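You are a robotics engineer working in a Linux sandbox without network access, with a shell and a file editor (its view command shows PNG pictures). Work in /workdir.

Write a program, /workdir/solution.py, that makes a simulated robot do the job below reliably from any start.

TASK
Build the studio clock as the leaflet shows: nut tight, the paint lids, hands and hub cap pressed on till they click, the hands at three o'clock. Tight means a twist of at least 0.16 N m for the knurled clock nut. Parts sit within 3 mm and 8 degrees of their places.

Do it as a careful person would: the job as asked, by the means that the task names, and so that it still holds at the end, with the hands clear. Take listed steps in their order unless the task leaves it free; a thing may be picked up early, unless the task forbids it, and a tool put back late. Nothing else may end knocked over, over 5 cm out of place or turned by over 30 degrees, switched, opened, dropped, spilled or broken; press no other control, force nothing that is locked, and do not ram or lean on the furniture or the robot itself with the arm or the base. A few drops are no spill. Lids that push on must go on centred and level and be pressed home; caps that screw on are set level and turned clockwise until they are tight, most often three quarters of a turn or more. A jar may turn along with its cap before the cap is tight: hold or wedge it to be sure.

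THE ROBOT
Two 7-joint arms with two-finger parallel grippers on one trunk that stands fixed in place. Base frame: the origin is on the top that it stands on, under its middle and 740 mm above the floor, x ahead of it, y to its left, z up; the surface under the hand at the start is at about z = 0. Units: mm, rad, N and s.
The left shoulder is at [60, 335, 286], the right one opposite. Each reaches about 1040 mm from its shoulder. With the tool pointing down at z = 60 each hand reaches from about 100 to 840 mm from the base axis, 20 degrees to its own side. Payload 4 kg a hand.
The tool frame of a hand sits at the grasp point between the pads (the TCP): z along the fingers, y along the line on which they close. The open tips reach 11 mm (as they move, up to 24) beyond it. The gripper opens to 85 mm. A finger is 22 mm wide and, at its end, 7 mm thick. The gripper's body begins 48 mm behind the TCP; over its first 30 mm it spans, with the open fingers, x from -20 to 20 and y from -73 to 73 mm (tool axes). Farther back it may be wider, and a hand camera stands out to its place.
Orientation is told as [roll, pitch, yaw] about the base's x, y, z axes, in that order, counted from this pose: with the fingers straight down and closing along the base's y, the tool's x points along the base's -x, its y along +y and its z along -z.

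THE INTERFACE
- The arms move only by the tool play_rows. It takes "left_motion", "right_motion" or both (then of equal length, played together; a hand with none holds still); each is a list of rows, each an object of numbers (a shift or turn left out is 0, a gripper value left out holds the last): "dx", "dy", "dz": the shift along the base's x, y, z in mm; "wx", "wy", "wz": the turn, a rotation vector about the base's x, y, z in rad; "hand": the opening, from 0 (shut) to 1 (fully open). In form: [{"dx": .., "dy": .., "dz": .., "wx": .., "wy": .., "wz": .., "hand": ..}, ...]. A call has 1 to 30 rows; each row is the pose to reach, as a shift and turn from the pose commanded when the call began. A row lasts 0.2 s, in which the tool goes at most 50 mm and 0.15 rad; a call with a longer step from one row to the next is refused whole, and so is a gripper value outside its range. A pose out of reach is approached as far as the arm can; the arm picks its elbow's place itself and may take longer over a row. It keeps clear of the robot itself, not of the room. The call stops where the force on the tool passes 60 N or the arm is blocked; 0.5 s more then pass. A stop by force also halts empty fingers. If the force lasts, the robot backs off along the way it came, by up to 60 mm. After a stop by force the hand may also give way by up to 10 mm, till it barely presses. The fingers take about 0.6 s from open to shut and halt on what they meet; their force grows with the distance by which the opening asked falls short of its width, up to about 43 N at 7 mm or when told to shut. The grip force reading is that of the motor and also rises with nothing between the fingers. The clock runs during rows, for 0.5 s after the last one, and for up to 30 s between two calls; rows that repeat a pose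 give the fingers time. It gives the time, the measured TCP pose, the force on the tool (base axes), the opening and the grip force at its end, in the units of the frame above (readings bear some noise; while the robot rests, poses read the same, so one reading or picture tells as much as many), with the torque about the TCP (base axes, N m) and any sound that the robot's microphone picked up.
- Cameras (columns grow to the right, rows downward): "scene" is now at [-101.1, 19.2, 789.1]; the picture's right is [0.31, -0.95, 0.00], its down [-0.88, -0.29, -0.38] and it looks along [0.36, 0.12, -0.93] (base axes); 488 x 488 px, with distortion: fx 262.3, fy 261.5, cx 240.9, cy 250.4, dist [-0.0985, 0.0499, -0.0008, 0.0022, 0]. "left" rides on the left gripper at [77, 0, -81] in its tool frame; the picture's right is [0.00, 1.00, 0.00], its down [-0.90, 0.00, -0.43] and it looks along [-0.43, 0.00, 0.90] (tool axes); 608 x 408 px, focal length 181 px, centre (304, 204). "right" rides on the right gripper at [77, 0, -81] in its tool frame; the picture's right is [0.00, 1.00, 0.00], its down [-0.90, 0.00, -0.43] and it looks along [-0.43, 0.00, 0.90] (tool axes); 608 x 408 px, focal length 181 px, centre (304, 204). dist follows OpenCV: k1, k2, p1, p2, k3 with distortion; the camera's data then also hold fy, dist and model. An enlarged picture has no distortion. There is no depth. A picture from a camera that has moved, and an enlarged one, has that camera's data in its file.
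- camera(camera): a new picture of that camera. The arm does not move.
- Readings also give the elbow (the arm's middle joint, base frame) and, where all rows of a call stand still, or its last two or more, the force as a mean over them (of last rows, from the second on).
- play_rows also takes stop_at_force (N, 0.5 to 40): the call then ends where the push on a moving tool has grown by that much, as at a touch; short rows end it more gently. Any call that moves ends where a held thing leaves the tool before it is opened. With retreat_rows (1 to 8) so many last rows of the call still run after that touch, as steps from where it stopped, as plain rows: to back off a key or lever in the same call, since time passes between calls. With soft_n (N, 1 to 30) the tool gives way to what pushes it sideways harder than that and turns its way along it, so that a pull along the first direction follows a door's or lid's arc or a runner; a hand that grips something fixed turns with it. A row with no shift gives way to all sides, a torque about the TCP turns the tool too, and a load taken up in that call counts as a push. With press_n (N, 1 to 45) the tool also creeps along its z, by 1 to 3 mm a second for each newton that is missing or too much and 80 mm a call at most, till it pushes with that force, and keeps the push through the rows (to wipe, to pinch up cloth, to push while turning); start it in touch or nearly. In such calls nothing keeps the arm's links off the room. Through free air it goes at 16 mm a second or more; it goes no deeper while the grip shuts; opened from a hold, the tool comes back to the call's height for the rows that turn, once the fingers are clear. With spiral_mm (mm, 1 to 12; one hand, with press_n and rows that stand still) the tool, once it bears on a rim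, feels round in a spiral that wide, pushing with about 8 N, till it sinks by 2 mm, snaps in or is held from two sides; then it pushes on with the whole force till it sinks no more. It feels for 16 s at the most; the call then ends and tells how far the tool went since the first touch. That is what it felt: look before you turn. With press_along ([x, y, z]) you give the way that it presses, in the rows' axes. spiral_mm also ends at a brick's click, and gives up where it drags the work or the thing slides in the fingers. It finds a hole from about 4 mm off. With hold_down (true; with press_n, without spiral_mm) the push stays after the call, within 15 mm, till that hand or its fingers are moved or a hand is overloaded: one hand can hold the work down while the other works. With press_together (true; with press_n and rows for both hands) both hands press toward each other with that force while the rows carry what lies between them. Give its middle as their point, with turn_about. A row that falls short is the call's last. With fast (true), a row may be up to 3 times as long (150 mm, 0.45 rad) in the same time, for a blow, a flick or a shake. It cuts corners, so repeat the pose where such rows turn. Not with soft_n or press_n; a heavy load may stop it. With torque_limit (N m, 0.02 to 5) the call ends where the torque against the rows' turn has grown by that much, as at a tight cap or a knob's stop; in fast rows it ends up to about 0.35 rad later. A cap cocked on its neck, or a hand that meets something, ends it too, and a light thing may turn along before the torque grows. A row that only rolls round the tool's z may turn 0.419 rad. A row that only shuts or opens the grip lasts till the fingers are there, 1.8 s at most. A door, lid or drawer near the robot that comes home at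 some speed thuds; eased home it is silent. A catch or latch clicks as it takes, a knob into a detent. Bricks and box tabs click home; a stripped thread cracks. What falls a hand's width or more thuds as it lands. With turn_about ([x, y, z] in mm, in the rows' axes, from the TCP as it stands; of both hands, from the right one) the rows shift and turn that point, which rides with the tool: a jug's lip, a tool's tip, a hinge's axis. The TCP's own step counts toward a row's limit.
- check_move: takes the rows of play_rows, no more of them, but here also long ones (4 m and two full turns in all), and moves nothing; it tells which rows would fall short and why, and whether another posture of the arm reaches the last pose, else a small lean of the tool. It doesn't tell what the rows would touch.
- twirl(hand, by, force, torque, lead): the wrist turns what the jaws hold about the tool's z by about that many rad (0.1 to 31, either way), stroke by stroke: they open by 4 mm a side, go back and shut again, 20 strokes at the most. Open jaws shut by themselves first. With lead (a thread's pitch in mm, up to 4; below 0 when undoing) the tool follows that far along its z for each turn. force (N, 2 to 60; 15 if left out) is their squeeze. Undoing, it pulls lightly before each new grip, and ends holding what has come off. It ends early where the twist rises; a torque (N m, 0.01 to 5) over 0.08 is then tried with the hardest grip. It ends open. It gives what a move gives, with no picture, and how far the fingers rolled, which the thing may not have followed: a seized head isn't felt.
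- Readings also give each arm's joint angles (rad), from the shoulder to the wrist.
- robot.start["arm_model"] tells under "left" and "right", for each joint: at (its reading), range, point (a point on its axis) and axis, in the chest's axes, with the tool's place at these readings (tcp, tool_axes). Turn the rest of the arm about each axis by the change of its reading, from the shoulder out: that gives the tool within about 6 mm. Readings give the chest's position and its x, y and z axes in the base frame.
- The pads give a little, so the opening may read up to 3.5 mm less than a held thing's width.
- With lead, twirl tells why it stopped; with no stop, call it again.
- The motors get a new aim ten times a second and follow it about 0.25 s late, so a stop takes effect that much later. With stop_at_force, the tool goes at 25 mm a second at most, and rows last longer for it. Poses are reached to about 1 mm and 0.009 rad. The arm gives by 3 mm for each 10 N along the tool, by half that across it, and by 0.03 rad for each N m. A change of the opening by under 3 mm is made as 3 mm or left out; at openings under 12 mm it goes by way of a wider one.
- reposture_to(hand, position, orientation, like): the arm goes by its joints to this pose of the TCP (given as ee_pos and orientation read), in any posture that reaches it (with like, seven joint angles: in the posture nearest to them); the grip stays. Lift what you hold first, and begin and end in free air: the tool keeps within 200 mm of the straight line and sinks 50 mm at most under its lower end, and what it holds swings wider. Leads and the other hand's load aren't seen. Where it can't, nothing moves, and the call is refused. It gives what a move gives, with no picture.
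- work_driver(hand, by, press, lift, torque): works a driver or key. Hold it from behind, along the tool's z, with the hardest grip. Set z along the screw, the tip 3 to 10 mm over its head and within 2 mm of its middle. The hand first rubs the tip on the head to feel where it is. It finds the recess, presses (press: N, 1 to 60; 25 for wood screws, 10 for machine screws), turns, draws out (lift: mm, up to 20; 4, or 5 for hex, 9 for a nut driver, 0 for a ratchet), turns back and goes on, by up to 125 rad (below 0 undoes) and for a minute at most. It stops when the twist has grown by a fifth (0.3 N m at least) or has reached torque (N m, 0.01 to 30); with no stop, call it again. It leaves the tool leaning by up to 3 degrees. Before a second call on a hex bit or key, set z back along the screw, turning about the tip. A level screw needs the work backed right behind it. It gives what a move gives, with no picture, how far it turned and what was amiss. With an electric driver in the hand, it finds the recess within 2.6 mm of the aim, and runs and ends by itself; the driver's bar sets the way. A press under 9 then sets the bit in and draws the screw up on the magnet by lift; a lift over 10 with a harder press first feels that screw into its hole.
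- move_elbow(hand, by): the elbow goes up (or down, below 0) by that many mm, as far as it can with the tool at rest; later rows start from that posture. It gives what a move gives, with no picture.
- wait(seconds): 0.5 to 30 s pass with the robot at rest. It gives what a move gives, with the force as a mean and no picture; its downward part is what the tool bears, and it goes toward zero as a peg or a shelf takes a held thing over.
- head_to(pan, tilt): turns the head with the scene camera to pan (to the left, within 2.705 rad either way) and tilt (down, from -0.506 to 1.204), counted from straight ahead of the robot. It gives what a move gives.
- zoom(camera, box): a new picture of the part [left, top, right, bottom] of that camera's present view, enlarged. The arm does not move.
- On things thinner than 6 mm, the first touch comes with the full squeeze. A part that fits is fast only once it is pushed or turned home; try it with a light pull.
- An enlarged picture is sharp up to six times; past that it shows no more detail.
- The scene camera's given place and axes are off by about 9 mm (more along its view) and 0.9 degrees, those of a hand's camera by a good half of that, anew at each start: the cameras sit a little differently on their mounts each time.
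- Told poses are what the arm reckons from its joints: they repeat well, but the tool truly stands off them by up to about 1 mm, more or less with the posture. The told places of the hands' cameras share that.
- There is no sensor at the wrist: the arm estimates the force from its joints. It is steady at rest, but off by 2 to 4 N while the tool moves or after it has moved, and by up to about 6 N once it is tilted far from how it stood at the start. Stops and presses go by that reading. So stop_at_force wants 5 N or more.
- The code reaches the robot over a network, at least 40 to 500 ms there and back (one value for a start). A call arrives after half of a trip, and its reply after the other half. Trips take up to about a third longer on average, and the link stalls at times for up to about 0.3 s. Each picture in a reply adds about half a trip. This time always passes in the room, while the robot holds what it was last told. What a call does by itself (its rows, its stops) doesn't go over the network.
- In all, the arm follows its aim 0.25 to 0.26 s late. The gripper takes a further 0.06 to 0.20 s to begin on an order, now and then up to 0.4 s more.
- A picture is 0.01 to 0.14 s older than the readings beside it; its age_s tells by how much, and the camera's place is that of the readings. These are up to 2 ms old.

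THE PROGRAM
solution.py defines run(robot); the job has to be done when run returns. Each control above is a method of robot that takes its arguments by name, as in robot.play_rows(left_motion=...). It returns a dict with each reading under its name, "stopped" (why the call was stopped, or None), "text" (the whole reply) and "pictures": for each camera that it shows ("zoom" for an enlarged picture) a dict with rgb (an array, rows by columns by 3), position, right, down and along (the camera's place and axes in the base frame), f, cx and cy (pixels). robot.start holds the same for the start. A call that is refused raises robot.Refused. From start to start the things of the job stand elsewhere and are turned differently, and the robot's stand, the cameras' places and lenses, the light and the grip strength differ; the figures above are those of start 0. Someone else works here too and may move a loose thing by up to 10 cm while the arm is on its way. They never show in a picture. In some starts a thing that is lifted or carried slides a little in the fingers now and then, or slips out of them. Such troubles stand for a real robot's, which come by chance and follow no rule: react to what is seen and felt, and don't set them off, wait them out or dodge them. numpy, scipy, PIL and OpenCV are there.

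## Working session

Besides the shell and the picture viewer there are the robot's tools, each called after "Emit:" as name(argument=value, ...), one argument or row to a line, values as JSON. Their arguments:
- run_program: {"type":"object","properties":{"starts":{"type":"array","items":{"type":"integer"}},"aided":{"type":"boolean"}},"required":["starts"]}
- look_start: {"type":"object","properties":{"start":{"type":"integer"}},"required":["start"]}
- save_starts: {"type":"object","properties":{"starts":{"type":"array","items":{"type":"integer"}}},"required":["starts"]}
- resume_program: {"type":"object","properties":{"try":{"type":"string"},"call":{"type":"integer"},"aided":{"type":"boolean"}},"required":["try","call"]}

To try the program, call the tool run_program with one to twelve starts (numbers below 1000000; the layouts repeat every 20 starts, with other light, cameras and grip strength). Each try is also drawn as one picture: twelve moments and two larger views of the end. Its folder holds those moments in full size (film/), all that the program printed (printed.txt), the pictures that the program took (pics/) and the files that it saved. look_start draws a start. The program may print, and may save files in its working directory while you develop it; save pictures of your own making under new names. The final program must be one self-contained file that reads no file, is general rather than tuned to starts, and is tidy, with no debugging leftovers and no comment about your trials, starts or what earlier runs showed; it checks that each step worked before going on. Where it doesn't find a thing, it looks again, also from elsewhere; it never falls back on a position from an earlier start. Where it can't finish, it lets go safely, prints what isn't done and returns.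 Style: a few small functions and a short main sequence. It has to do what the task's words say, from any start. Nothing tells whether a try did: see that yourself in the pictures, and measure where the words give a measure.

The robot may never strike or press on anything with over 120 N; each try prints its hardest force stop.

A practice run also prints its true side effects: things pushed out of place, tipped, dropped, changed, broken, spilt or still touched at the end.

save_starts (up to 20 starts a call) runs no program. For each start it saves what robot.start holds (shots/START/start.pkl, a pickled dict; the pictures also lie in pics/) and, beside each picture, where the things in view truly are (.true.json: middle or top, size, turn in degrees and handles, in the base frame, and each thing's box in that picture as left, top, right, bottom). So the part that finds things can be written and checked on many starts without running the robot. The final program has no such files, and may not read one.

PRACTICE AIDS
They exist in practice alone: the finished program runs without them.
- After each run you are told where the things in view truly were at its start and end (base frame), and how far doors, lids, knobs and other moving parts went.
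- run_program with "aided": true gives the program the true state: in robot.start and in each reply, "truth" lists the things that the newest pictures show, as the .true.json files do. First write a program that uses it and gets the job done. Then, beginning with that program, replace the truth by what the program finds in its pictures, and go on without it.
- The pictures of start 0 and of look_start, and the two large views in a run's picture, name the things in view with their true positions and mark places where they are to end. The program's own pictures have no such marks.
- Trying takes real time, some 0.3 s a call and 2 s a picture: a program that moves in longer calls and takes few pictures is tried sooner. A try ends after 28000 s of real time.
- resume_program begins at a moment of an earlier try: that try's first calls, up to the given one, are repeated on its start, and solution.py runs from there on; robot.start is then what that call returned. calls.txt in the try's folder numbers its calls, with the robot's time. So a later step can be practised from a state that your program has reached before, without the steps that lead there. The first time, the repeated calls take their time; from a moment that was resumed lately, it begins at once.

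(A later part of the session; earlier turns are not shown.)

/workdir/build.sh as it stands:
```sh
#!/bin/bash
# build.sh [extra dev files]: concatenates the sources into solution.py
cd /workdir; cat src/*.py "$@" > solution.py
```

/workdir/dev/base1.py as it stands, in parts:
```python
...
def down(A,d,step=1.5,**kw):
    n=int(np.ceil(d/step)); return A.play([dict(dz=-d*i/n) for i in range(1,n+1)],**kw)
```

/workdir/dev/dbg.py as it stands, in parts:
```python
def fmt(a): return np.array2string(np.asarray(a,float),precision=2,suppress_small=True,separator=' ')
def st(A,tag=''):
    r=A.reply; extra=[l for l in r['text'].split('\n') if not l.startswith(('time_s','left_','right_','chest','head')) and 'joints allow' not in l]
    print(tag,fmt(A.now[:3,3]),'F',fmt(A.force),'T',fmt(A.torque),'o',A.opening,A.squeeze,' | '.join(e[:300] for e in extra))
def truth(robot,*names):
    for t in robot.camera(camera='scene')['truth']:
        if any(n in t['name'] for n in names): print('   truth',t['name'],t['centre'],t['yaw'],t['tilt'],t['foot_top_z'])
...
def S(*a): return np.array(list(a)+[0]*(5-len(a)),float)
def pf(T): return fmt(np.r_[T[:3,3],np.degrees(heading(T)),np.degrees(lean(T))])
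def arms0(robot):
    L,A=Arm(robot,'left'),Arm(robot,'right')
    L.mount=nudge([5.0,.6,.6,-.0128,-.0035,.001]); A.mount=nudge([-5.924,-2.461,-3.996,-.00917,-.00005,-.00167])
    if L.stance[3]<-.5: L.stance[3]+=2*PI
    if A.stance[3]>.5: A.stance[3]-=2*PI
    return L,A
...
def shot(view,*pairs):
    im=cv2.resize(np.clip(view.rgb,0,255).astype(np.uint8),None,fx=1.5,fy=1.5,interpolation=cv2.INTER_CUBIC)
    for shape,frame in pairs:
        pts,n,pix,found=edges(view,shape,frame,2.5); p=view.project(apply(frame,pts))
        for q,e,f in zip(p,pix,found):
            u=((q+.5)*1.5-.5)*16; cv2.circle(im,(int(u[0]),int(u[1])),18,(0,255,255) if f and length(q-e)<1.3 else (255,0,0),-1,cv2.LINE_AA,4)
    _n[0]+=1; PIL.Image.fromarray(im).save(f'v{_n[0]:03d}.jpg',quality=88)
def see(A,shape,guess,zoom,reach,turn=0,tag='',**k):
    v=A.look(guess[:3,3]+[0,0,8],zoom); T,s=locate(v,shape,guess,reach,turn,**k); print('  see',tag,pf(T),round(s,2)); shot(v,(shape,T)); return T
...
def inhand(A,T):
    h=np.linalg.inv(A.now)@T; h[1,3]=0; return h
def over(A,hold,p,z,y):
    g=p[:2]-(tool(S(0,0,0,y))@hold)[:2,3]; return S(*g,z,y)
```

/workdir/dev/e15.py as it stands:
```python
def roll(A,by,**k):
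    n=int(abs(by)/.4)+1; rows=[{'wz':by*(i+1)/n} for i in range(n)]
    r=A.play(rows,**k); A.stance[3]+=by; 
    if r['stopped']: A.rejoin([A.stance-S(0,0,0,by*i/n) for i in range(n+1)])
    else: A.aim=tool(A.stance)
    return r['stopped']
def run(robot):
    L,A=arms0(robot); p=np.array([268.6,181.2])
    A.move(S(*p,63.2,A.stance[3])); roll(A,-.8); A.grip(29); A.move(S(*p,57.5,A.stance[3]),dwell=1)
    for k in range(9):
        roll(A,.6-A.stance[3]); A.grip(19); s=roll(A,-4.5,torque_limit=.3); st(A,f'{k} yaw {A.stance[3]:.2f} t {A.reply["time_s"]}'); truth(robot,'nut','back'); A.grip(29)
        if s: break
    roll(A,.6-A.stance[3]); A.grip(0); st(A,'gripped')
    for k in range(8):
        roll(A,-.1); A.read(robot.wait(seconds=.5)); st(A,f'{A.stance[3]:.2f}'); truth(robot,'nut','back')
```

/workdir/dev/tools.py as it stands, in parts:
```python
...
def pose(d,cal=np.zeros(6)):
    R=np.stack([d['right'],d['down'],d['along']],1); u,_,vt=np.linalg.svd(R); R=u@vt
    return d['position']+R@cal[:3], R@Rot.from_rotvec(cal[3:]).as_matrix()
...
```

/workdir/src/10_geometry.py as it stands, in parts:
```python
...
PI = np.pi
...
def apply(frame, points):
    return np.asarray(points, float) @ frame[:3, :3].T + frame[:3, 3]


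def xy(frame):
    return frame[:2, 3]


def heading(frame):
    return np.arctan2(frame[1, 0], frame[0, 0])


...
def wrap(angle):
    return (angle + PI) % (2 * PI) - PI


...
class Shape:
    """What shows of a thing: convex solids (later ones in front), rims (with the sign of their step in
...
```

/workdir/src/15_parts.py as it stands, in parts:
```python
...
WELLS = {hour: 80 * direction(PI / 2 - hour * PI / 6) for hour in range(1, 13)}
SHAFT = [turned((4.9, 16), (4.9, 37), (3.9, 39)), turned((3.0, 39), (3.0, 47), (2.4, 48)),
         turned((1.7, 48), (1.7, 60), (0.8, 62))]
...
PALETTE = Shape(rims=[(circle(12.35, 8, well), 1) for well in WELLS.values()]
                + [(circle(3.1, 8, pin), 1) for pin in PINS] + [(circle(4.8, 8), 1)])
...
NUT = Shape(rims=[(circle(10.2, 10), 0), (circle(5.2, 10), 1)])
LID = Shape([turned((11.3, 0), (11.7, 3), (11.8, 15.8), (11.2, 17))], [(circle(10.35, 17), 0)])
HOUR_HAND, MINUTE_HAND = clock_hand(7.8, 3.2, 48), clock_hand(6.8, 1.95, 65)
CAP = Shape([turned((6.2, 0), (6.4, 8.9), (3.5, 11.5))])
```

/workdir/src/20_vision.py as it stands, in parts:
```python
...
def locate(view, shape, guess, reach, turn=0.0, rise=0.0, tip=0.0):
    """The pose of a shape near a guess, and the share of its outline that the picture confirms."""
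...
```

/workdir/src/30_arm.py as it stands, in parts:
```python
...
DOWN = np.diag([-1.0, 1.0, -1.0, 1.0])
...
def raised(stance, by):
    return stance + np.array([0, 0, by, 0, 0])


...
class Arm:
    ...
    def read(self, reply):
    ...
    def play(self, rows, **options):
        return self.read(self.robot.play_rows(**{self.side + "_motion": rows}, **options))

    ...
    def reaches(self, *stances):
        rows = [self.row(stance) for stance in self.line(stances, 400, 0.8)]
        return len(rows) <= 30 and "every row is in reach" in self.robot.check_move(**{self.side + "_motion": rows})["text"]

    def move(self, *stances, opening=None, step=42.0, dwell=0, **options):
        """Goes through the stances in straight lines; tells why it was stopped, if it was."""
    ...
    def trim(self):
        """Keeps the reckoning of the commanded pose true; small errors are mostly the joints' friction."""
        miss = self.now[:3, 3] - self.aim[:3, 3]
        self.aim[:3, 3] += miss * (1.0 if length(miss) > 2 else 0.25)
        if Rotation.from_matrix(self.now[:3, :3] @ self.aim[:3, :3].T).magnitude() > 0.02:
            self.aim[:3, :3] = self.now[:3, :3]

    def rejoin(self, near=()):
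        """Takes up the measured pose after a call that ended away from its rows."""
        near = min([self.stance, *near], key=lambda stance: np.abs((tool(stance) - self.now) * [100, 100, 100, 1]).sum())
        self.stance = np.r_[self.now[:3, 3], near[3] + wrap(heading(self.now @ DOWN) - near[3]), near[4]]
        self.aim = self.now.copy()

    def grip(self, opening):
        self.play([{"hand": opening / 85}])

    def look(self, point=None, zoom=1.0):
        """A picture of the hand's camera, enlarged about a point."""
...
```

```bash
cd /workdir; python3 - <<'E'
s=open('dev/e15.py').read(); i=s.index('def run')
open('dev/dbg.py','a').write(s[:i]+'''def tq(A,n=10):
    return np.mean([A.read(A.robot.wait(seconds=.5))[A.side+'_torque'][2] for _ in range(n)]).round(2)
def yaws(robot,*names):
    T=robot.camera(camera='scene')['truth']; return [(t['yaw'],t['foot_top_z']) for n in names for t in T if n in t['name']]
''')
E
cat > dev/e16.py <<'E'
def run(robot):
    L,A=arms0(robot); A.grip(29); A.play([{'dz':2.}]*2); A.rejoin(); A.grip(0); print(tq(A))
    for k in range(12):
        roll(A,-.3); print(f'{A.stance[3]:.2f}',tq(A,8),A.opening,yaws(robot,'nut','back','movement'),[l for l in A.reply['text'].split('\n') if 'sound' in l])
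E
./build.sh dev/dbg.py dev/e16.py
```

```text
(no output)
```

Emit:
resume_program(
  try="021_start0",
  call=189,
  aided=true,
)

```text
start 0: the program ran to its end; ended at 474 s after 133 calls; force stops 0; side effects: clock nut is still touched; picture: runs/022_start0/film.png
truly, at the start (base frame, mm): clock back middle [269.0, 181.0, 15.0], turned 96.0 degrees; clock movement middle [465.0, -249.0, 31.0], turned -164.0 degrees; rubber gasket middle [240.0, -10.0, 17.0], turned -90.0 degrees; wooden palette middle [317.0, 469.0, 34.0], turned 17.0 degrees; brass washer middle [290.0, -10.0, 17.0], turned -90.0 degrees; knurled clock nut middle [331.0, 14.0, 13.0], turned 11.0 degrees; yellow paint lid middle [146.0, 33.0, 11.0], turned -41.0 degrees; orange paint lid middle [179.0, -164.0, 11.0], turned 160.0 degrees; red paint lid middle [356.0, -208.0, 11.0], turned 40.0 degrees; pink paint lid middle [365.0, -90.0, 11.0], turned -104.0 degrees; purple paint lid middle [206.0, -248.0, 11.0], turned -165.0 degrees; blue paint lid middle [347.0, -157.0, 11.0], turned -76.0 degrees; teal paint lid middle [191.0, 27.0, 11.0], turned -101.0 degrees; green paint lid middle [416.0, -96.0, 11.0], turned -118.0 degrees; brown paint lid middle [217.0, -116.0, 11.0], turned -62.0 degrees; black paint lid middle [417.0, -161.0, 11.0], turned -83.0 degrees
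truly, at the end (base frame, mm): clock back middle [269.0, 181.0, 15.0], turned -5.0 degrees; clock movement middle [269.0, 187.0, 35.0], turned -6.0 degrees; wooden palette middle [232.0, 185.0, 26.0], turned -6.0 degrees; brass washer middle [268.0, 181.0, 31.0], turned -67.0 degrees; knurled clock nut middle [269.0, 181.0, 37.0], turned -57.0 degrees; yellow paint lid middle [146.0, 33.0, 11.0], turned -41.0 degrees; red paint lid middle [356.0, -208.0, 11.0], turned 40.0 degrees; pink paint lid middle [365.0, -90.0, 11.0], turned -104.0 degrees; purple paint lid middle [206.0, -248.0, 11.0], turned -165.0 degrees; blue paint lid middle [347.0, -157.0, 11.0], turned -76.0 degrees; teal paint lid middle [191.0, 27.0, 11.0], turned -101.0 degrees; green paint lid middle [416.0, -96.0, 11.0], turned -118.0 degrees; brown paint lid middle [217.0, -116.0, 11.0], turned -62.0 degrees; black paint lid middle [417.0, -161.0, 11.0], turned -83.0 degrees; grey paint lid middle [322.0, -256.0, 11.0], turned -161.0 degrees; white paint lid middle [260.0, -181.0, 11.0], turned -110.0 degrees
0.05
-0.49 0.04 20.7 [(129.0, [32.0, 42.0]), (42.0, [0.0, 30.0]), (41.0, [4.0, 66.0])] []
-0.79 -0.04 20.7 [(112.0, [32.0, 42.0]), (42.0, [0.0, 30.0]), (41.0, [4.0, 66.0])] []
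-1.09 -0.05 20.7 [(95.0, [32.0, 42.0]), (42.0, [0.0, 30.0]), (41.0, [4.0, 66.0])] []
-1.40 0.02 20.7 [(78.0, [32.0, 42.0]), (42.0, [0.0, 30.0]), (41.0, [4.0, 66.0])] []
-1.70 -0.09 20.7 [(60.0, [32.0, 42.0]), (42.0, [0.0, 30.0]), (41.0, [4.0, 66.0])] []
-2.00 0.03 20.7 [(43.0, [32.0, 42.0]), (42.0, [0.0, 30.0]), (41.0, [4.0, 66.0])] []
-2.29 0.08 20.7 [(26.0, [32.0, 42.0]), (42.0, [0.0, 30.0]), (41.0, [4.0, 66.0])] []
-2.59 0.11 20.7 [(9.0, [32.0, 42.0]), (41.0, [0.0, 30.0]), (41.0, [4.0, 66.0])] []
-2.89 0.1 21.1 [(-7.0, [32.0, 42.0]), (34.0, [0.0, 30.0]), (34.0, [4.0, 66.0])] []
-3.19 0.1 21.1 [(-24.0, [32.0, 42.0]), (19.0, [0.0, 30.0]), (18.0, [4.0, 66.0])] []
-3.49 0.01 21.1 [(-40.0, [31.0, 42.0]), (11.0, [0.0, 30.0]), (10.0, [4.0, 66.0])] []
-3.79 0.0 21.1 [(-57.0, [31.0, 42.0]), (-5.0, [0.0, 30.0]), (-6.0, [4.0, 66.0])] []
```

```bash
cd /workdir
grep -n "camera" runs/022_start0/calls.txt | tail -7 | tr '\n' ';'
cat > dev/e17.py <<'E'
def snd(A): return [l[:100] for l in A.reply['text'].split('\n') if 'sound' in l or 'heard' in l or 'stopped' in l]
def run(robot):
    L,A=arms0(robot); A.stance[3]=-2.29; A.grip(29); roll(A,2.6); A.grip(0); print(tq(A),yaws(robot,'nut','back','movement'))
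    A.play([{}]*8,press_n=25,hold_down=True); st(A,'press')
    for k in range(12):
        A.play([{'wz':-.1},{'wz':-.2},{'wz':-.2}],press_n=25,hold_down=True); s=snd(A); print(fmt(A.now[:3,3]),f'{np.degrees(heading(A.now@DOWN)):.0f}',tq(A,6),A.force[2],A.opening,yaws(robot,'nut','back','movement'),s)
E
./build.sh dev/dbg.py dev/e17.py
```

```text
262:262 399.5 s camera;272:272 411.6 s camera;282:282 423.8 s camera;292:292 436.2 s camera;302:302 448.5 s camera;312:312 460.9 s camera;322:322 473.4 s camera;
```

Emit:
resume_program(
  try="022_start0",
  call=272,
  aided=true,
)

```text
start 0: the program ran to its end; ended at 553 s after 111 calls; force stops 0; side effects: clock palette is still touched; clock washer is still touched; clock nut is still touched; picture: runs/023_start0/film.png
truly, at the start (base frame, mm): clock back middle [269.0, 181.0, 15.0], turned 96.0 degrees; clock movement middle [465.0, -249.0, 31.0], turned -164.0 degrees; rubber gasket middle [240.0, -10.0, 17.0], turned -90.0 degrees; wooden palette middle [317.0, 469.0, 34.0], turned 17.0 degrees; brass washer middle [290.0, -10.0, 17.0], turned -90.0 degrees; knurled clock nut middle [331.0, 14.0, 13.0], turned 11.0 degrees; yellow paint lid middle [146.0, 33.0, 11.0], turned -41.0 degrees; orange paint lid middle [179.0, -164.0, 11.0], turned 160.0 degrees; red paint lid middle [356.0, -208.0, 11.0], turned 40.0 degrees; pink paint lid middle [365.0, -90.0, 11.0], turned -104.0 degrees; purple paint lid middle [206.0, -248.0, 11.0], turned -165.0 degrees; blue paint lid middle [347.0, -157.0, 11.0], turned -76.0 degrees; teal paint lid middle [191.0, 27.0, 11.0], turned -101.0 degrees; green paint lid middle [416.0, -96.0, 11.0], turned -118.0 degrees; brown paint lid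 middle [217.0, -116.0, 11.0], turned -62.0 degrees; black paint lid middle [417.0, -161.0, 11.0], turned -83.0 degrees
truly, at the end (base frame, mm): clock back middle [269.0, 185.0, 15.0], turned 40.0 degrees; clock movement middle [266.0, 190.0, 35.0], turned 40.0 degrees; wooden palette middle [241.0, 162.0, 26.0], turned 40.0 degrees; knurled clock nut middle [269.0, 186.0, 36.0], turned -15.0 degrees; yellow paint lid middle [146.0, 33.0, 11.0], turned -41.0 degrees; orange paint lid middle [179.0, -164.0, 11.0], turned 160.0 degrees; red paint lid middle [356.0, -208.0, 11.0], turned 40.0 degrees; pink paint lid middle [365.0, -90.0, 11.0], turned -104.0 degrees; purple paint lid middle [206.0, -248.0, 11.0], turned -165.0 degrees; blue paint lid middle [347.0, -157.0, 11.0], turned -76.0 degrees; teal paint lid middle [191.0, 27.0, 11.0], turned -101.0 degrees; green paint lid middle [416.0, -96.0, 11.0], turned -118.0 degrees; brown paint lid middle [217.0, -116.0, 11.0], turned -62.0 degrees; black paint lid middle [417.0, -161.0, 11.0], turned -83.0 degrees; grey paint lid middle [322.0, -256.0, 11.0], turned -161.0 degrees; white paint lid middle [260.0, -181.0, 11.0], turned -110.0 degrees
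-0.05 [(26.0, [32.0, 42.0]), (42.0, [0.0, 30.0]), (41.0, [4.0, 66.0])]
press [268.8 181.8  54.6] F [-1.1 -8.5 24.1] T [ 0.09 -0.06 -0.08] o 22.1 42.2 
[269.8 182.2  54.6] 6 0.19 23.8 20.7 [(28.0, [31.0, 41.0]), (41.0, [0.0, 30.0]), (41.0, [4.0, 66.0])] []
[270.  182.5  54.5] -5 0.05 25.3 20.7 [(18.0, [31.0, 41.0]), (41.0, [0.0, 30.0]), (41.0, [4.0, 66.0])] []
[270.2 182.9  54.6] -16 0.22 25.3 21.1 [(7.0, [31.0, 41.0]), (41.0, [0.0, 30.0]), (41.0, [4.0, 66.0])] []
[270.3 183.   54.7] -28 0.22 24.7 21.1 [(-4.0, [31.0, 41.0]), (41.0, [0.0, 30.0]), (41.0, [4.0, 66.0])] []
[270.1 182.9  54.5] -39 0.13 23.6 21.8 [(-13.0, [31.0, 41.0]), (41.0, [0.0, 30.0]), (41.0, [4.0, 66.0])] []
[270.5 182.4  53.8] -50 0.26 24.5 22.4 [(-14.0, [31.0, 41.0]), (41.0, [0.0, 30.0]), (41.0, [4.0, 66.0])] []
[270.  182.6  53.8] -62 0.14 24.8 22.4 [(-13.0, [31.0, 41.0]), (41.0, [0.0, 30.0]), (41.0, [4.0, 66.0])] []
[269.5 183.5  54. ] -74 0.04 26.0 21.8 [(-13.0, [31.0, 41.0]), (41.0, [0.0, 30.0]), (41.0, [4.0, 66.0])] []
[269.4 183.9  54.1] -85 0.25 25.7 21.1 [(-14.0, [31.0, 41.0]), (41.0, [0.0, 30.0]), (41.0, [4.0, 66.0])] []
[269.3 184.3  53.7] -96 0.21 24.2 22.4 [(-15.0, [31.0, 41.0]), (41.0, [0.0, 30.0]), (40.0, [4.0, 66.0])] []
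[269.2 185.   53.8] -108 0.22 24.2 22.4 [(-16.0, [31.0, 41.0]), (41.0, [0.0, 30.0]), (40.0, [4.0, 66.0])] []
[269.8 186.2  54.1] -120 -0.0 24.3 22.1 [(-15.0, [31.0, 41.0]), (40.0, [0.0, 30.0]), (40.0, [4.0, 66.0])] []
```

```bash
cd /workdir; cat > dev/e17.py <<'E'
def snd(A): return [l[:100] for l in A.reply['text'].split('\n') if 'sound' in l or 'heard' in l or 'stopped' in l]
def run(robot):
    L,A=arms0(robot); A.stance[3]=-2.29; A.grip(29); roll(A,1.3); A.play([{'dz':1.}]*2); A.grip(0); st(A)
    print([A.read(robot.wait(seconds=4))['right_torque'][2] for _ in range(8)]); print([A.play([{}]*10)['right_torque'][2] for _ in range(8)])
    for k in range(16):
        A.play([{'wz':-.05},{'wz':-.1},{'wz':-.1}],**(dict(press_n=12,hold_down=True) if k>6 else {})); s=snd(A); print(A.now[2,3],f'{np.degrees(heading(A.now@DOWN)):.0f}',tq(A,24),A.force[2],A.opening,[y[0] for y in yaws(robot,'nut','back','movement')],s)
E
./build.sh dev/dbg.py dev/e17.py
```

```text
(no output)
```

Emit:
resume_program(
  try="022_start0",
  call=272,
  aided=true,
)

```text
start 0: the program ran to its end; ended at 1024 s after 436 calls; force stops 0; side effects: clock washer is still touched; clock nut is still touched; picture: runs/024_start0/film.png
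truly, at the start (base frame, mm): clock back middle [269.0, 181.0, 15.0], turned 96.0 degrees; clock movement middle [465.0, -249.0, 31.0], turned -164.0 degrees; rubber gasket middle [240.0, -10.0, 17.0], turned -90.0 degrees; wooden palette middle [317.0, 469.0, 34.0], turned 17.0 degrees; brass washer middle [290.0, -10.0, 17.0], turned -90.0 degrees; knurled clock nut middle [331.0, 14.0, 13.0], turned 11.0 degrees; yellow paint lid middle [146.0, 33.0, 11.0], turned -41.0 degrees; orange paint lid middle [179.0, -164.0, 11.0], turned 160.0 degrees; red paint lid middle [356.0, -208.0, 11.0], turned 40.0 degrees; pink paint lid middle [365.0, -90.0, 11.0], turned -104.0 degrees; purple paint lid middle [206.0, -248.0, 11.0], turned -165.0 degrees; blue paint lid middle [347.0, -157.0, 11.0], turned -76.0 degrees; teal paint lid middle [191.0, 27.0, 11.0], turned -101.0 degrees; green paint lid middle [416.0, -96.0, 11.0], turned -118.0 degrees; brown paint lid middle [217.0, -116.0, 11.0], turned -62.0 degrees; black paint lid middle [417.0, -161.0, 11.0], turned -83.0 degrees
truly, at the end (base frame, mm): clock back middle [268.0, 183.0, 15.0], turned 40.0 degrees; clock movement middle [265.0, 187.0, 35.0], turned 39.0 degrees; wooden palette middle [240.0, 160.0, 26.0], turned 39.0 degrees; knurled clock nut middle [268.0, 183.0, 36.0], turned -25.0 degrees; yellow paint lid middle [146.0, 33.0, 11.0], turned -41.0 degrees; orange paint lid middle [179.0, -164.0, 11.0], turned 160.0 degrees; red paint lid middle [356.0, -208.0, 11.0], turned 40.0 degrees; pink paint lid middle [365.0, -90.0, 11.0], turned -104.0 degrees; purple paint lid middle [206.0, -248.0, 11.0], turned -165.0 degrees; blue paint lid middle [347.0, -157.0, 11.0], turned -76.0 degrees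; teal paint lid middle [191.0, 27.0, 11.0], turned -101.0 degrees; green paint lid middle [416.0, -96.0, 11.0], turned -118.0 degrees; brown paint lid middle [217.0, -116.0, 11.0], turned -62.0 degrees; black paint lid middle [417.0, -161.0, 11.0], turned -83.0 degrees; grey paint lid middle [322.0, -256.0, 11.0], turned -161.0 degrees; white paint lid middle [260.0, -181.0, 11.0], turned -110.0 degrees
 [268.6 181.6  57.4] F [ 0.9 -0.3  0.6] T [-0.11  0.09 -0.01] o 22.4 42.5 
[0.0, 0.0, -0.01, 0.0, 0.0, 0.0, 0.0, 0.01]
[0.02, 0.01, 0.02, 0.01, 0.01, 0.01, 0.01, 0.01]
57.4 -63 0.16 0.5 22.4 [20.0, 41.0, 40.0] []
57.4 -68 0.03 2.1 22.4 [14.0, 41.0, 40.0] []
57.4 -74 0.21 1.4 22.4 [9.0, 41.0, 40.0] []
57.4 -79 0.01 1.0 22.4 [3.0, 41.0, 40.0] []
57.4 -85 0.13 0.9 22.4 [-2.0, 41.0, 40.0] []
57.3 -91 0.04 1.6 22.4 [-2.0, 41.0, 40.0] []
57.3 -97 -0.13 1.6 22.4 [-2.0, 41.0, 40.0] []
57.0 -103 -0.08 12.6 22.1 [-2.0, 41.0, 41.0] []
56.3 -109 -0.19 11.5 21.1 [1.0, 41.0, 41.0] []
56.1 -114 0.11 12.8 20.7 [-1.0, 41.0, 40.0] []
55.9 -119 0.13 11.2 21.1 [-5.0, 41.0, 40.0] []
55.7 -125 0.02 12.0 21.1 [-10.0, 40.0, 39.0] []
55.4 -131 0.12 11.9 21.8 [-13.0, 40.0, 39.0] []
54.8 -136 0.15 12.4 22.1 [-15.0, 40.0, 39.0] []
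54.6 -142 0.08 11.1 22.1 [-19.0, 40.0, 39.0] []
54.5 -148 0.07 11.2 22.1 [-25.0, 40.0, 39.0] []
```

```bash
cd /workdir
cat > dev/e17.py <<'E'
def snd(A): return [l[:100] for l in A.reply['text'].split('\n') if 'sound' in l or 'heard' in l or 'stopped' in l]
def run(robot):
    L,A=arms0(robot); A.stance[3]=-2.29; A.grip(29); roll(A,1.3); A.play([{'dz':1.}]*2)
    L.stance[3]=2.5; y=np.radians(131); h=apply(pose(269,181,0,np.radians(41.5)),[-140,12,0])[:2]
    print(L.reaches(S(200,350,200,y),S(*h,150,y),S(*h,40,y)))
    L.move(S(200,350,200,y),S(*h,150,y),S(*h,62,y),opening=0,dwell=1); L.look(); print(L.move(S(*h,40,y),step=3,stop_at_force=8)); st(L,'wedge')
    for tqe in (.12,.16,.2,.25,.3):
        r=A.read(robot.twirl(hand='right',by=3,force=25,torque=tqe,lead=1.0)); st(A,f'twirl {tqe}'); print('   ',r['time_s'],yaws(robot,'nut','back','movement'))
E
./build.sh dev/dbg.py dev/e17.py
```

```text
(no output)
```

Emit:
resume_program(
  try="022_start0",
  call=272,
  aided=true,
)

```text
start 0: the program crashed; ended at 420 s after 7 calls; force stops 0; side effects: none; picture: runs/025_start0/film.png
truly, at the start (base frame, mm): clock back middle [269.0, 181.0, 15.0], turned 96.0 degrees; clock movement middle [465.0, -249.0, 31.0], turned -164.0 degrees; rubber gasket middle [240.0, -10.0, 17.0], turned -90.0 degrees; wooden palette middle [317.0, 469.0, 34.0], turned 17.0 degrees; brass washer middle [290.0, -10.0, 17.0], turned -90.0 degrees; knurled clock nut middle [331.0, 14.0, 13.0], turned 11.0 degrees; yellow paint lid middle [146.0, 33.0, 11.0], turned -41.0 degrees; orange paint lid middle [179.0, -164.0, 11.0], turned 160.0 degrees; red paint lid middle [356.0, -208.0, 11.0], turned 40.0 degrees; pink paint lid middle [365.0, -90.0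, 11.0], turned -104.0 degrees; purple paint lid middle [206.0, -248.0, 11.0], turned -165.0 degrees; blue paint lid middle [347.0, -157.0, 11.0], turned -76.0 degrees; teal paint lid middle [191.0, 27.0, 11.0], turned -101.0 degrees; green paint lid middle [416.0, -96.0, 11.0], turned -118.0 degrees; brown paint lid middle [217.0, -116.0, 11.0], turned -62.0 degrees; black paint lid middle [417.0, -161.0, 11.0], turned -83.0 degrees
truly, at the end (base frame, mm): clock back middle [269.0, 181.0, 15.0], turned 42.0 degrees; clock movement middle [265.0, 185.0, 35.0], turned 41.0 degrees; wooden palette middle [241.0, 157.0, 26.0], turned 41.0 degrees; brass washer middle [268.0, 181.0, 31.0], turned -20.0 degrees; knurled clock nut middle [268.0, 181.0, 37.0], turned 26.0 degrees; yellow paint lid middle [146.0, 33.0, 11.0], turned -41.0 degrees; orange paint lid middle [179.0, -164.0, 11.0], turned 160.0 degrees; red paint lid middle [356.0, -208.0, 11.0], turned 40.0 degrees; pink paint lid middle [365.0, -90.0, 11.0], turned -104.0 degrees; purple paint lid middle [206.0, -248.0, 11.0], turned -165.0 degrees; blue paint lid middle [347.0, -157.0, 11.0], turned -76.0 degrees; teal paint lid middle [191.0, 27.0, 11.0], turned -101.0 degrees; green paint lid middle [416.0, -96.0, 11.0], turned -118.0 degrees; brown paint lid middle [217.0, -116.0, 11.0], turned -62.0 degrees; black paint lid middle [417.0, -161.0, 11.0], turned -83.0 degrees; grey paint lid middle [322.0, -256.0, 11.0], turned -161.0 degrees
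False
Traceback (most recent call last):
  File "solution.py", line 451, in run
    L.move(S(200,350,200,y),S(*h,150,y),S(*h,62,y),opening=0,dwell=1); L.look(); print(L.move(S(*h,40,y),step=3,stop_at_force=8)); st(L,'wedge')
                                                                                       ~~~~~~^^^^^^^^^^^^^^^^^^^^^^^^^^^^^^^^^^^
  File "solution.py", line 362, in move
    stopped = self.play(rows, **options)["stopped"]
              ~~~~~~~~~^^^^^^^^^^^^^^^^^
  File "solution.py", line 337, in play
    return self.read(self.robot.play_rows(**{self.side + "_motion": rows}, **options))
                     ~~~~~~~~~~~~~~~~~~~~^^^^^^^^^^^^^^^^^^^^^^^^^^^^^^^^^^^^^^^^^^^^
Refused: row 1 steps farther than a row can; nothing moved
```

```bash
cd /workdir; cat > dev/e17.py <<'E'
def run(robot):
    L,A=arms0(robot); A.stance[3]=-2.29; A.grip(29); roll(A,1.3); A.play([{'dz':1.}]*2)
    for tqe in (.12,.2,.3):
        r=A.read(robot.twirl(hand='right',by=2,force=25,torque=tqe,lead=1.0)); st(A,f'twirl {tqe}'); print('   ',r['time_s'],yaws(robot,'nut','back','movement'))
E
./build.sh dev/dbg.py dev/e17.py
```

```text
(no output)
```

Emit:
resume_program(
  try="022_start0",
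  call=272,
  aided=true,
)

```text
start 0: the program ran to its end; ended at 454 s after 9 calls; force stops 0; side effects: none; picture: runs/026_start0/film.png
truly, at the start (base frame, mm): clock back middle [269.0, 181.0, 15.0], turned 96.0 degrees; clock movement middle [465.0, -249.0, 31.0], turned -164.0 degrees; rubber gasket middle [240.0, -10.0, 17.0], turned -90.0 degrees; wooden palette middle [317.0, 469.0, 34.0], turned 17.0 degrees; brass washer middle [290.0, -10.0, 17.0], turned -90.0 degrees; knurled clock nut middle [331.0, 14.0, 13.0], turned 11.0 degrees; yellow paint lid middle [146.0, 33.0, 11.0], turned -41.0 degrees; orange paint lid middle [179.0, -164.0, 11.0], turned 160.0 degrees; red paint lid middle [356.0, -208.0, 11.0], turned 40.0 degrees; pink paint lid middle [365.0, -90.0, 11.0], turned -104.0 degrees; purple paint lid middle [206.0, -248.0, 11.0], turned -165.0 degrees; blue paint lid middle [347.0, -157.0, 11.0], turned -76.0 degrees; teal paint lid middle [191.0, 27.0, 11.0], turned -101.0 degrees; green paint lid middle [416.0, -96.0, 11.0], turned -118.0 degrees; brown paint lid middle [217.0, -116.0, 11.0], turned -62.0 degrees; black paint lid middle [417.0, -161.0, 11.0], turned -83.0 degrees
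truly, at the end (base frame, mm): clock back middle [269.0, 181.0, 15.0], turned 42.0 degrees; clock movement middle [265.0, 185.0, 35.0], turned 43.0 degrees; wooden palette middle [242.0, 156.0, 26.0], turned 43.0 degrees; knurled clock nut middle [269.0, 181.0, 36.0], turned -7.0 degrees; yellow paint lid middle [146.0, 33.0, 11.0], turned -41.0 degrees; orange paint lid middle [179.0, -164.0, 11.0], turned 160.0 degrees; red paint lid middle [356.0, -208.0, 11.0], turned 40.0 degrees; pink paint lid middle [365.0, -90.0, 11.0], turned -104.0 degrees; purple paint lid middle [206.0, -248.0, 11.0], turned -165.0 degrees; blue paint lid middle [347.0, -157.0, 11.0], turned -76.0 degrees; teal paint lid middle [191.0, 27.0, 11.0], turned -101.0 degrees; green paint lid middle [416.0, -96.0, 11.0], turned -118.0 degrees; brown paint lid middle [217.0, -116.0, 11.0], turned -62.0 degrees; black paint lid middle [417.0, -161.0, 11.0], turned -83.0 degrees; grey paint lid middle [322.0, -256.0, 11.0], turned -161.0 degrees; white paint lid middle [260.0, -181.0, 11.0], turned -110.0 degrees
twirl 0.12 [268.5 181.7  57.3] F [-1.  -2.6  1.7] T [ 0.24 -0.01 -0.12] o 34.0 0.0 fingers rolled: 0.035 | strokes: 2 | stopped: the twist at the wrist rose to the torque asked for
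    428.2 [(11.0, [31.0, 42.0]), (42.0, [0.0, 30.0]), (42.0, [4.0, 66.0])]
twirl 0.2 [268.4 181.8  57.4] F [-0.7 -0.9  2.3] T [ 0.09 -0.08 -0.05] o 33.3 0.0 fingers rolled: 0.035 | strokes: 2 | stopped: the twist at the wrist rose to the torque asked for
    440.9 [(-1.0, [31.0, 42.0]), (42.0, [0.0, 30.0]), (41.0, [4.0, 66.0])]
twirl 0.3 [268.5 181.8  57.5] F [ 0.8 -1.3  1.7] T [ 0.01  0.12 -0.07] o 32.0 0.1 fingers rolled: 0.035 | strokes: 2 | stopped: the twist at the wrist rose to the torque asked for
    452.9 [(-7.0, [31.0, 42.0]), (42.0, [0.0, 30.0]), (43.0, [4.0, 66.0])]
```

```bash
cd /workdir; cat > dev/e17.py <<'E'
def run(robot):
    L,A=arms0(robot); A.stance[3]=-2.29; A.grip(29); roll(A,2.6-.39); A.play([{'dz':2.}]*2); A.grip(0); st(A)
    for k in range(16):
        T=[]
        for i in range(10):
            d=.03 if k<2 else -.03
            A.play([{'wz':d}]*3,**(dict(press_n=12,hold_down=True) if k>=9 else {})); T.append(A.torque[2])
        print(A.now[2,3],f'{np.degrees(heading(A.now@DOWN)):.0f} T {np.mean(T):.2f} sd {np.std(T):.2f}',A.force[2],A.opening,[y[0] for y in yaws(robot,'nut','back','movement')],[l for l in A.reply['text'].split('\n') if 'sound' in l])
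E
./build.sh dev/dbg.py dev/e17.py
```

```text
(no output)
```

Emit:
resume_program(
  try="022_start0",
  call=272,
  aided=true,
)

```text
start 0: the program ran to its end; ended at 656 s after 180 calls; force stops 0; side effects: clock palette is still touched; clock washer is still touched; clock nut is still touched; picture: runs/027_start0/film.png
truly, at the start (base frame, mm): clock back middle [269.0, 181.0, 15.0], turned 96.0 degrees; clock movement middle [465.0, -249.0, 31.0], turned -164.0 degrees; rubber gasket middle [240.0, -10.0, 17.0], turned -90.0 degrees; wooden palette middle [317.0, 469.0, 34.0], turned 17.0 degrees; brass washer middle [290.0, -10.0, 17.0], turned -90.0 degrees; knurled clock nut middle [331.0, 14.0, 13.0], turned 11.0 degrees; yellow paint lid middle [146.0, 33.0, 11.0], turned -41.0 degrees; orange paint lid middle [179.0, -164.0, 11.0], turned 160.0 degrees; red paint lid middle [356.0, -208.0, 11.0], turned 40.0 degrees; pink paint lid middle [365.0, -90.0, 11.0], turned -104.0 degrees; purple paint lid middle [206.0, -248.0, 11.0], turned -165.0 degrees; blue paint lid middle [347.0, -157.0, 11.0], turned -76.0 degrees; teal paint lid middle [191.0, 27.0, 11.0], turned -101.0 degrees; green paint lid middle [416.0, -96.0, 11.0], turned -118.0 degrees; brown paint lid middle [217.0, -116.0, 11.0], turned -62.0 degrees; black paint lid middle [417.0, -161.0, 11.0], turned -83.0 degrees
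truly, at the end (base frame, mm): clock back middle [268.0, 182.0, 15.0], turned 15.0 degrees; clock movement middle [267.0, 187.0, 35.0], turned 14.0 degrees; wooden palette middle [233.0, 173.0, 26.0], turned 14.0 degrees; knurled clock nut middle [268.0, 182.0, 36.0], turned -64.0 degrees; yellow paint lid middle [146.0, 33.0, 11.0], turned -41.0 degrees; orange paint lid middle [179.0, -164.0, 11.0], turned 160.0 degrees; red paint lid middle [356.0, -208.0, 11.0], turned 40.0 degrees; pink paint lid middle [365.0, -90.0, 11.0], turned -104.0 degrees; purple paint lid middle [206.0, -248.0, 11.0], turned -165.0 degrees; blue paint lid middle [347.0, -157.0, 11.0], turned -76.0 degrees; teal paint lid middle [191.0, 27.0, 11.0], turned -101.0 degrees; green paint lid middle [416.0, -96.0, 11.0], turned -118.0 degrees; brown paint lid middle [217.0, -116.0, 11.0], turned -62.0 degrees; black paint lid middle [417.0, -161.0, 11.0], turned -83.0 degrees; grey paint lid middle [322.0, -256.0, 11.0], turned -161.0 degrees; white paint lid middle [260.0, -181.0, 11.0], turned -110.0 degrees
 [268.5 181.3  58.8] F [-0.4 -0.6  0.1] T [ 0.26 -0.05 -0.12] o 22.1 42.7 
58.6 12 T -0.05 sd 0.07 1.4 21.1 [32.0, 42.0, 42.0] []
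58.6 29 T -0.07 sd 0.08 1.2 21.1 [50.0, 42.0, 42.0] []
58.8 12 T -0.03 sd 0.07 1.9 21.1 [33.0, 42.0, 41.0] []
58.7 -5 T 0.04 sd 0.09 1.0 20.7 [17.0, 42.0, 41.0] []
58.6 -21 T 0.26 sd 0.10 1.5 20.7 [2.0, 41.0, 41.0] []
58.6 -39 T 0.39 sd 0.08 0.8 21.1 [-13.0, 39.0, 39.0] []
58.3 -56 T 0.31 sd 0.13 2.1 21.8 [-29.0, 25.0, 24.0] []
58.4 -73 T 0.41 sd 0.11 2.9 22.1 [-40.0, 16.0, 15.0] []
58.3 -91 T 0.28 sd 0.12 1.9 22.4 [-42.0, 16.0, 15.0] []
56.6 -108 T 0.03 sd 0.07 12.1 20.7 [-41.0, 16.0, 16.0] []
55.1 -125 T 0.32 sd 0.07 13.0 22.1 [-47.0, 16.0, 15.0] []
54.7 -142 T 0.28 sd 0.09 10.9 22.4 [-59.0, 16.0, 15.0] []
53.9 -160 T 0.18 sd 0.10 11.3 22.4 [-60.0, 15.0, 15.0] []
54.7 -176 T 0.16 sd 0.21 11.5 21.1 [-61.0, 15.0, 14.0] []
54.4 167 T 0.42 sd 0.08 11.1 22.4 [-63.0, 15.0, 14.0] []
54.0 149 T 0.14 sd 0.12 12.7 22.1 [-64.0, 15.0, 14.0] []
```

```bash
cd /workdir
cat >> dev/dbg.py <<'E'
def snd(A): return [l[:100] for l in A.reply['text'].split('\n') if not l.startswith(('time_s','left_','right_','chest','head','truth')) and 'joints allow' not in l]
def short(A,tag=''): print(tag,fmt(A.now[:3,3]),'F',fmt(A.force),'o',A.opening,snd(A))
E
cat > dev/e18.py <<'E'
def run(robot):
    L,A=arms0(robot); A.stance[3]=wrap(A.stance[3]+2)-2; A.move(raised(A.stance,80)); C=pose(269,181,22,np.radians(42))
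    for nm,p,h in (('pink',(365,-90),3),('red',(356,-208),2)):
        y=-1.5; A.move(S(*p,130,y),S(*p,62,y),opening=40,dwell=2)
        G=see(A,LID,pose(*p,0),6,6,tag=nm)
        A.move(S(*xy(G),33,y),dwell=3,step=15); A.grip(0); short(A,'grip'); hold=inhand(A,G)
        w=apply(C,[*WELLS[h],0]); y=np.radians(42)+PI/2-h*PI/6-PI/2
        A.move(S(*p,130,-1.5),S(*w[:2],130,y),S(*w[:2],85,y),dwell=3)
        v=A.look(w+[0,0,20],2); H=A.now@hold; H2,s=locate(v,LID,H,2); print('held',pf(H),pf(H2),s)
        v.blockers.append(apply(H,LID.solids[0])); C,s=locate(v,PALETTE,C,4,.05,rise=2,tip=.01); print('pal',pf(C),s); shot(v,(PALETTE,C),(LID,H2))
        w=apply(C,[*WELLS[h],0])
        if h==3:
            for z in (66,62,60,58,57,56,55,54,53,52,50,48,46):
                s=A.move(over(A,hold,w,z,y),step=2,dwell=2); short(A,z)
                if 'click' in A.reply['text'].split('truth')[0] or A.force[2]>35: break
        else:
            A.move(over(A,hold,w,66,y),dwell=2); A.move(over(A,hold,w,45,y),step=1.5,stop_at_force=35); short(A,'in'); print(list(A.reply))
        truth(robot,nm,'palette'); A.look(w+[0,0,15],5); A.grip(31); A.move(raised(A.stance,70)); truth(robot,nm)
E
./build.sh dev/dbg.py dev/e18.py; tail -1 runs/026_start0/calls.txt
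```

```text
281 453.2 s camera
```

Emit:
resume_program(
  try="026_start0",
  call=281,
  aided=true,
)

```text
start 0: the program ran to its end; ended at 512 s after 36 calls; force stops 0; side effects: none; picture: runs/028_start0/film.png
truly, at the start (base frame, mm): clock back middle [269.0, 181.0, 15.0], turned 96.0 degrees; clock movement middle [465.0, -249.0, 31.0], turned -164.0 degrees; rubber gasket middle [240.0, -10.0, 17.0], turned -90.0 degrees; wooden palette middle [317.0, 469.0, 34.0], turned 17.0 degrees; brass washer middle [290.0, -10.0, 17.0], turned -90.0 degrees; knurled clock nut middle [331.0, 14.0, 13.0], turned 11.0 degrees; yellow paint lid middle [146.0, 33.0, 11.0], turned -41.0 degrees; orange paint lid middle [179.0, -164.0, 11.0], turned 160.0 degrees; red paint lid middle [356.0, -208.0, 11.0], turned 40.0 degrees; pink paint lid middle [365.0, -90.0, 11.0], turned -104.0 degrees; purple paint lid middle [206.0, -248.0, 11.0], turned -165.0 degrees; blue paint lid middle [347.0, -157.0, 11.0], turned -76.0 degrees; teal paint lid middle [191.0, 27.0, 11.0], turned -101.0 degrees; green paint lid middle [416.0, -96.0, 11.0], turned -118.0 degrees; brown paint lid middle [217.0, -116.0, 11.0], turned -62.0 degrees; black paint lid middle [417.0, -161.0, 11.0], turned -83.0 degrees
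truly, at the end (base frame, mm): clock back middle [269.0, 181.0, 15.0], turned 42.0 degrees; clock movement middle [265.0, 186.0, 35.0], turned 43.0 degrees; wooden palette middle [242.0, 157.0, 26.0], turned 43.0 degrees; knurled clock nut middle [269.0, 182.0, 36.0], turned -7.0 degrees; yellow paint lid middle [146.0, 33.0, 11.0], turned -41.0 degrees; orange paint lid middle [179.0, -164.0, 11.0], turned 160.0 degrees; red paint lid middle [293.0, 258.0, 37.0], turned 111.0 degrees; pink paint lid middle [327.0, 236.0, 36.0], turned -68.0 degrees; purple paint lid middle [206.0, -248.0, 11.0], turned -165.0 degrees; blue paint lid middle [347.0, -157.0, 11.0], turned -76.0 degrees; teal paint lid middle [191.0, 27.0, 11.0], turned -101.0 degrees; green paint lid middle [416.0, -96.0, 11.0], turned -118.0 degrees; brown paint lid middle [217.0, -116.0, 11.0], turned -62.0 degrees; black paint lid middle [417.0, -161.0, 11.0], turned -83.0 degrees; grey paint lid middle [322.0, -256.0, 11.0], turned -161.0 degrees; white paint lid middle [260.0, -181.0, 11.0], turned -110.0 degrees
  see pink [364.85 -90.01   0.     0.     0.  ] 0.78
grip [364.5 -90.1  32.9] F [-0.6 -0.6  1.8] o 23.5 []
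held [328.86 234.61  51.8   37.99   0.08] [328.64 234.82  51.8   37.99   0.08] 0.46938775510204084
pal [268.82 180.84  21.25  42.86   0.07] 0.9324324324324325
66 [328.  234.9  66.1] F [-1.  -0.5  3.5] o 23.5 []
62 [327.8 235.   61.8] F [-0.1 -0.7  3.3] o 23.5 []
60 [327.7 235.1  60.1] F [-0.8 -0.1  3.9] o 23.5 []
58 [328.1 235.7  58.8] F [ 0.2 -1.8  6.1] o 23.5 []
57 [327.8 235.7  58.8] F [ 0.7 -1.7  7.2] o 23.5 []
56 [327.8 236.   58.7] F [-0.4 -2.8  8.2] o 23.5 []
55 [327.8 236.   58.6] F [-0.5 -2.8 13.9] o 23.5 []
54 [327.5 235.4  57.9] F [-0.3 -1.7 16.5] o 23.5 ['heard: snap']
53 [327.5 235.4  57.9] F [-2.3 -4.4 23.9] o 23.5 []
52 [327.6 235.5  57.8] F [-2.8 -7.6 33.3] o 23.5 []
50 [327.4 236.3  53.3] F [-5.2 -8.2 38.8] o 23.5 []
   truth wooden palette [242.0, 157.0, 26.0] 43.0 0 [21.0, 31.0]
   truth pink paint lid [328.0, 236.0, 35.0] -68.0 0 [25.0, 46.0]
   truth pink paint lid [328.0, 235.0, 36.0] -68.0 0 [25.0, 46.0]
  see red [ 355.93 -208.24    0.      0.      0.  ] 0.75
grip [ 355.8 -207.4   32.9] F [-0.3 -1.   1.9] o 23.5 []
held [293.11 257.44  52.5   68.24   0.11] [292.25 257.69  52.5   68.24   0.11] 0.4897959183673469
pal [268.86 180.97  21.13  42.57   0.09] 0.879746835443038
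in [292.8 258.7  58.6] F [-3.3 -6.9 22.3] o 23.5 []
['stopped', 'text', 'time_s', 'left_ee_pos', 'left_orientation', 'left_contact_force', 'left_torque', 'left_opening', 'left_finger_force', 'left_joint angles', 'left_elbow', 'right_ee_pos', 'right_orientation', 'right_contact_force', 'right_torque', 'right_opening', 'right_finger_force', 'right_joint angles', 'right_elbow', "right joints allow a turn about the tool's z of", 'chest position', 'chest axes', 'head pan, tilt', 'truth', 'pictures']
   truth wooden palette [242.0, 157.0, 26.0] 43.0 0 [21.0, 31.0]
   truth red paint lid [293.0, 259.0, 36.0] 111.0 0 [26.0, 47.0]
   truth red paint lid [293.0, 258.0, 37.0] 111.0 0 [26.0, 47.0]
```

```bash
cd /workdir
cat > dev/e19.py <<'E'
def run(robot):
    L,A=arms0(robot); A.stance[3]=wrap(A.stance[3]+2)-2; C=pose(268.85,180.9,21.2,np.radians(42.7)); w=apply(C,[*WELLS[2],0]); y=A.stance[3]
    A.move(S(*w[:2],75,y),opening=0,dwell=3)
    for f in (15,22,30,40):
        A.play([{}]*6,press_n=f); short(A,f)
        if 'heard' in A.reply['text']: break
    A.rejoin(); A.move(raised(A.stance,70)); short(A,'up'); truth(robot,'red','back')
    for nm,sh,p,hy,ty,zs in (('hour',HOUR_HAND,(375.3,-32.8),-2.67,0,(54,44)),('min',MINUTE_HAND,(432,13.2),-1.57,PI/2,(68,53)),('cap',CAP,(487,-100.5),-1.5,-2.5,(68,60))):
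        z0=0 if nm=='cap' else 8; y=hy+(PI if nm=='hour' else 0); y=wrap(y+1.6)-1.6
        A.move(S(*p,130,y),S(*p,62+z0,y),opening=32,dwell=2)
        G=see(A,sh,pose(*p,z0,hy),4,6,.1*(nm!='cap'),tag=nm)
        A.move(S(*xy(G),z0+25.7,y),dwell=3,step=15); A.grip(0); short(A,'grip'); hold=inhand(A,G)
        y2=wrap(y+heading(C)+ty-heading(G)+1.6)-1.6; 
        A.move(S(*p,130,y),S(*xy(C),130,y2),S(*xy(C),104,y2),dwell=3)
        v=A.look(C[:3,3]+[0,0,40],3); H=A.now@hold; H2,s=locate(v,sh,H,2,.3*(nm!='cap')); print('held',pf(H),pf(H2),s)
        v.blockers+=[apply(H2,q) for q in sh.solids]; C,s=locate(v,PALETTE,C,4,.05,rise=2,tip=.01); print('pal',pf(C),s)
        N,s=locate(v,NUT,pose(*xy(C),31.5),2); print('nut',pf(N),s); SH3=Shape(SHAFT[1:] if nm=='hour' else SHAFT[2:]); M,s=locate(v,SH3,pose(*xy(C),4),2); print('shaft',pf(M),s)
        shot(v,(PALETTE,C),(sh,H2),(SH3,M),(NUT,N))
        y2+=wrap(heading(C)+ty-heading(H2))*(nm!='cap')
        A.move(over(A,hold,xy(N),zs[0]+25.7,y2),dwell=3,step=8); short(A,'above'); A.look(C[:3,3]+[0,0,35],6)
        for f in (8,14,20,28):
            A.play([{}]*8,press_n=f); short(A,f)
            if 'heard' in A.reply['text']: break
        A.look(C[:3,3]+[0,0,35],6); A.grip(26); A.rejoin(); A.move(raised(A.stance,50))
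    A.look(C[:3,3]+[0,0,35],3); A.move(S(400,0,200,-1.5))
E
./build.sh dev/dbg.py dev/e19.py; tail -1 runs/028_start0/calls.txt
```

```text
317 512.1 s camera
```

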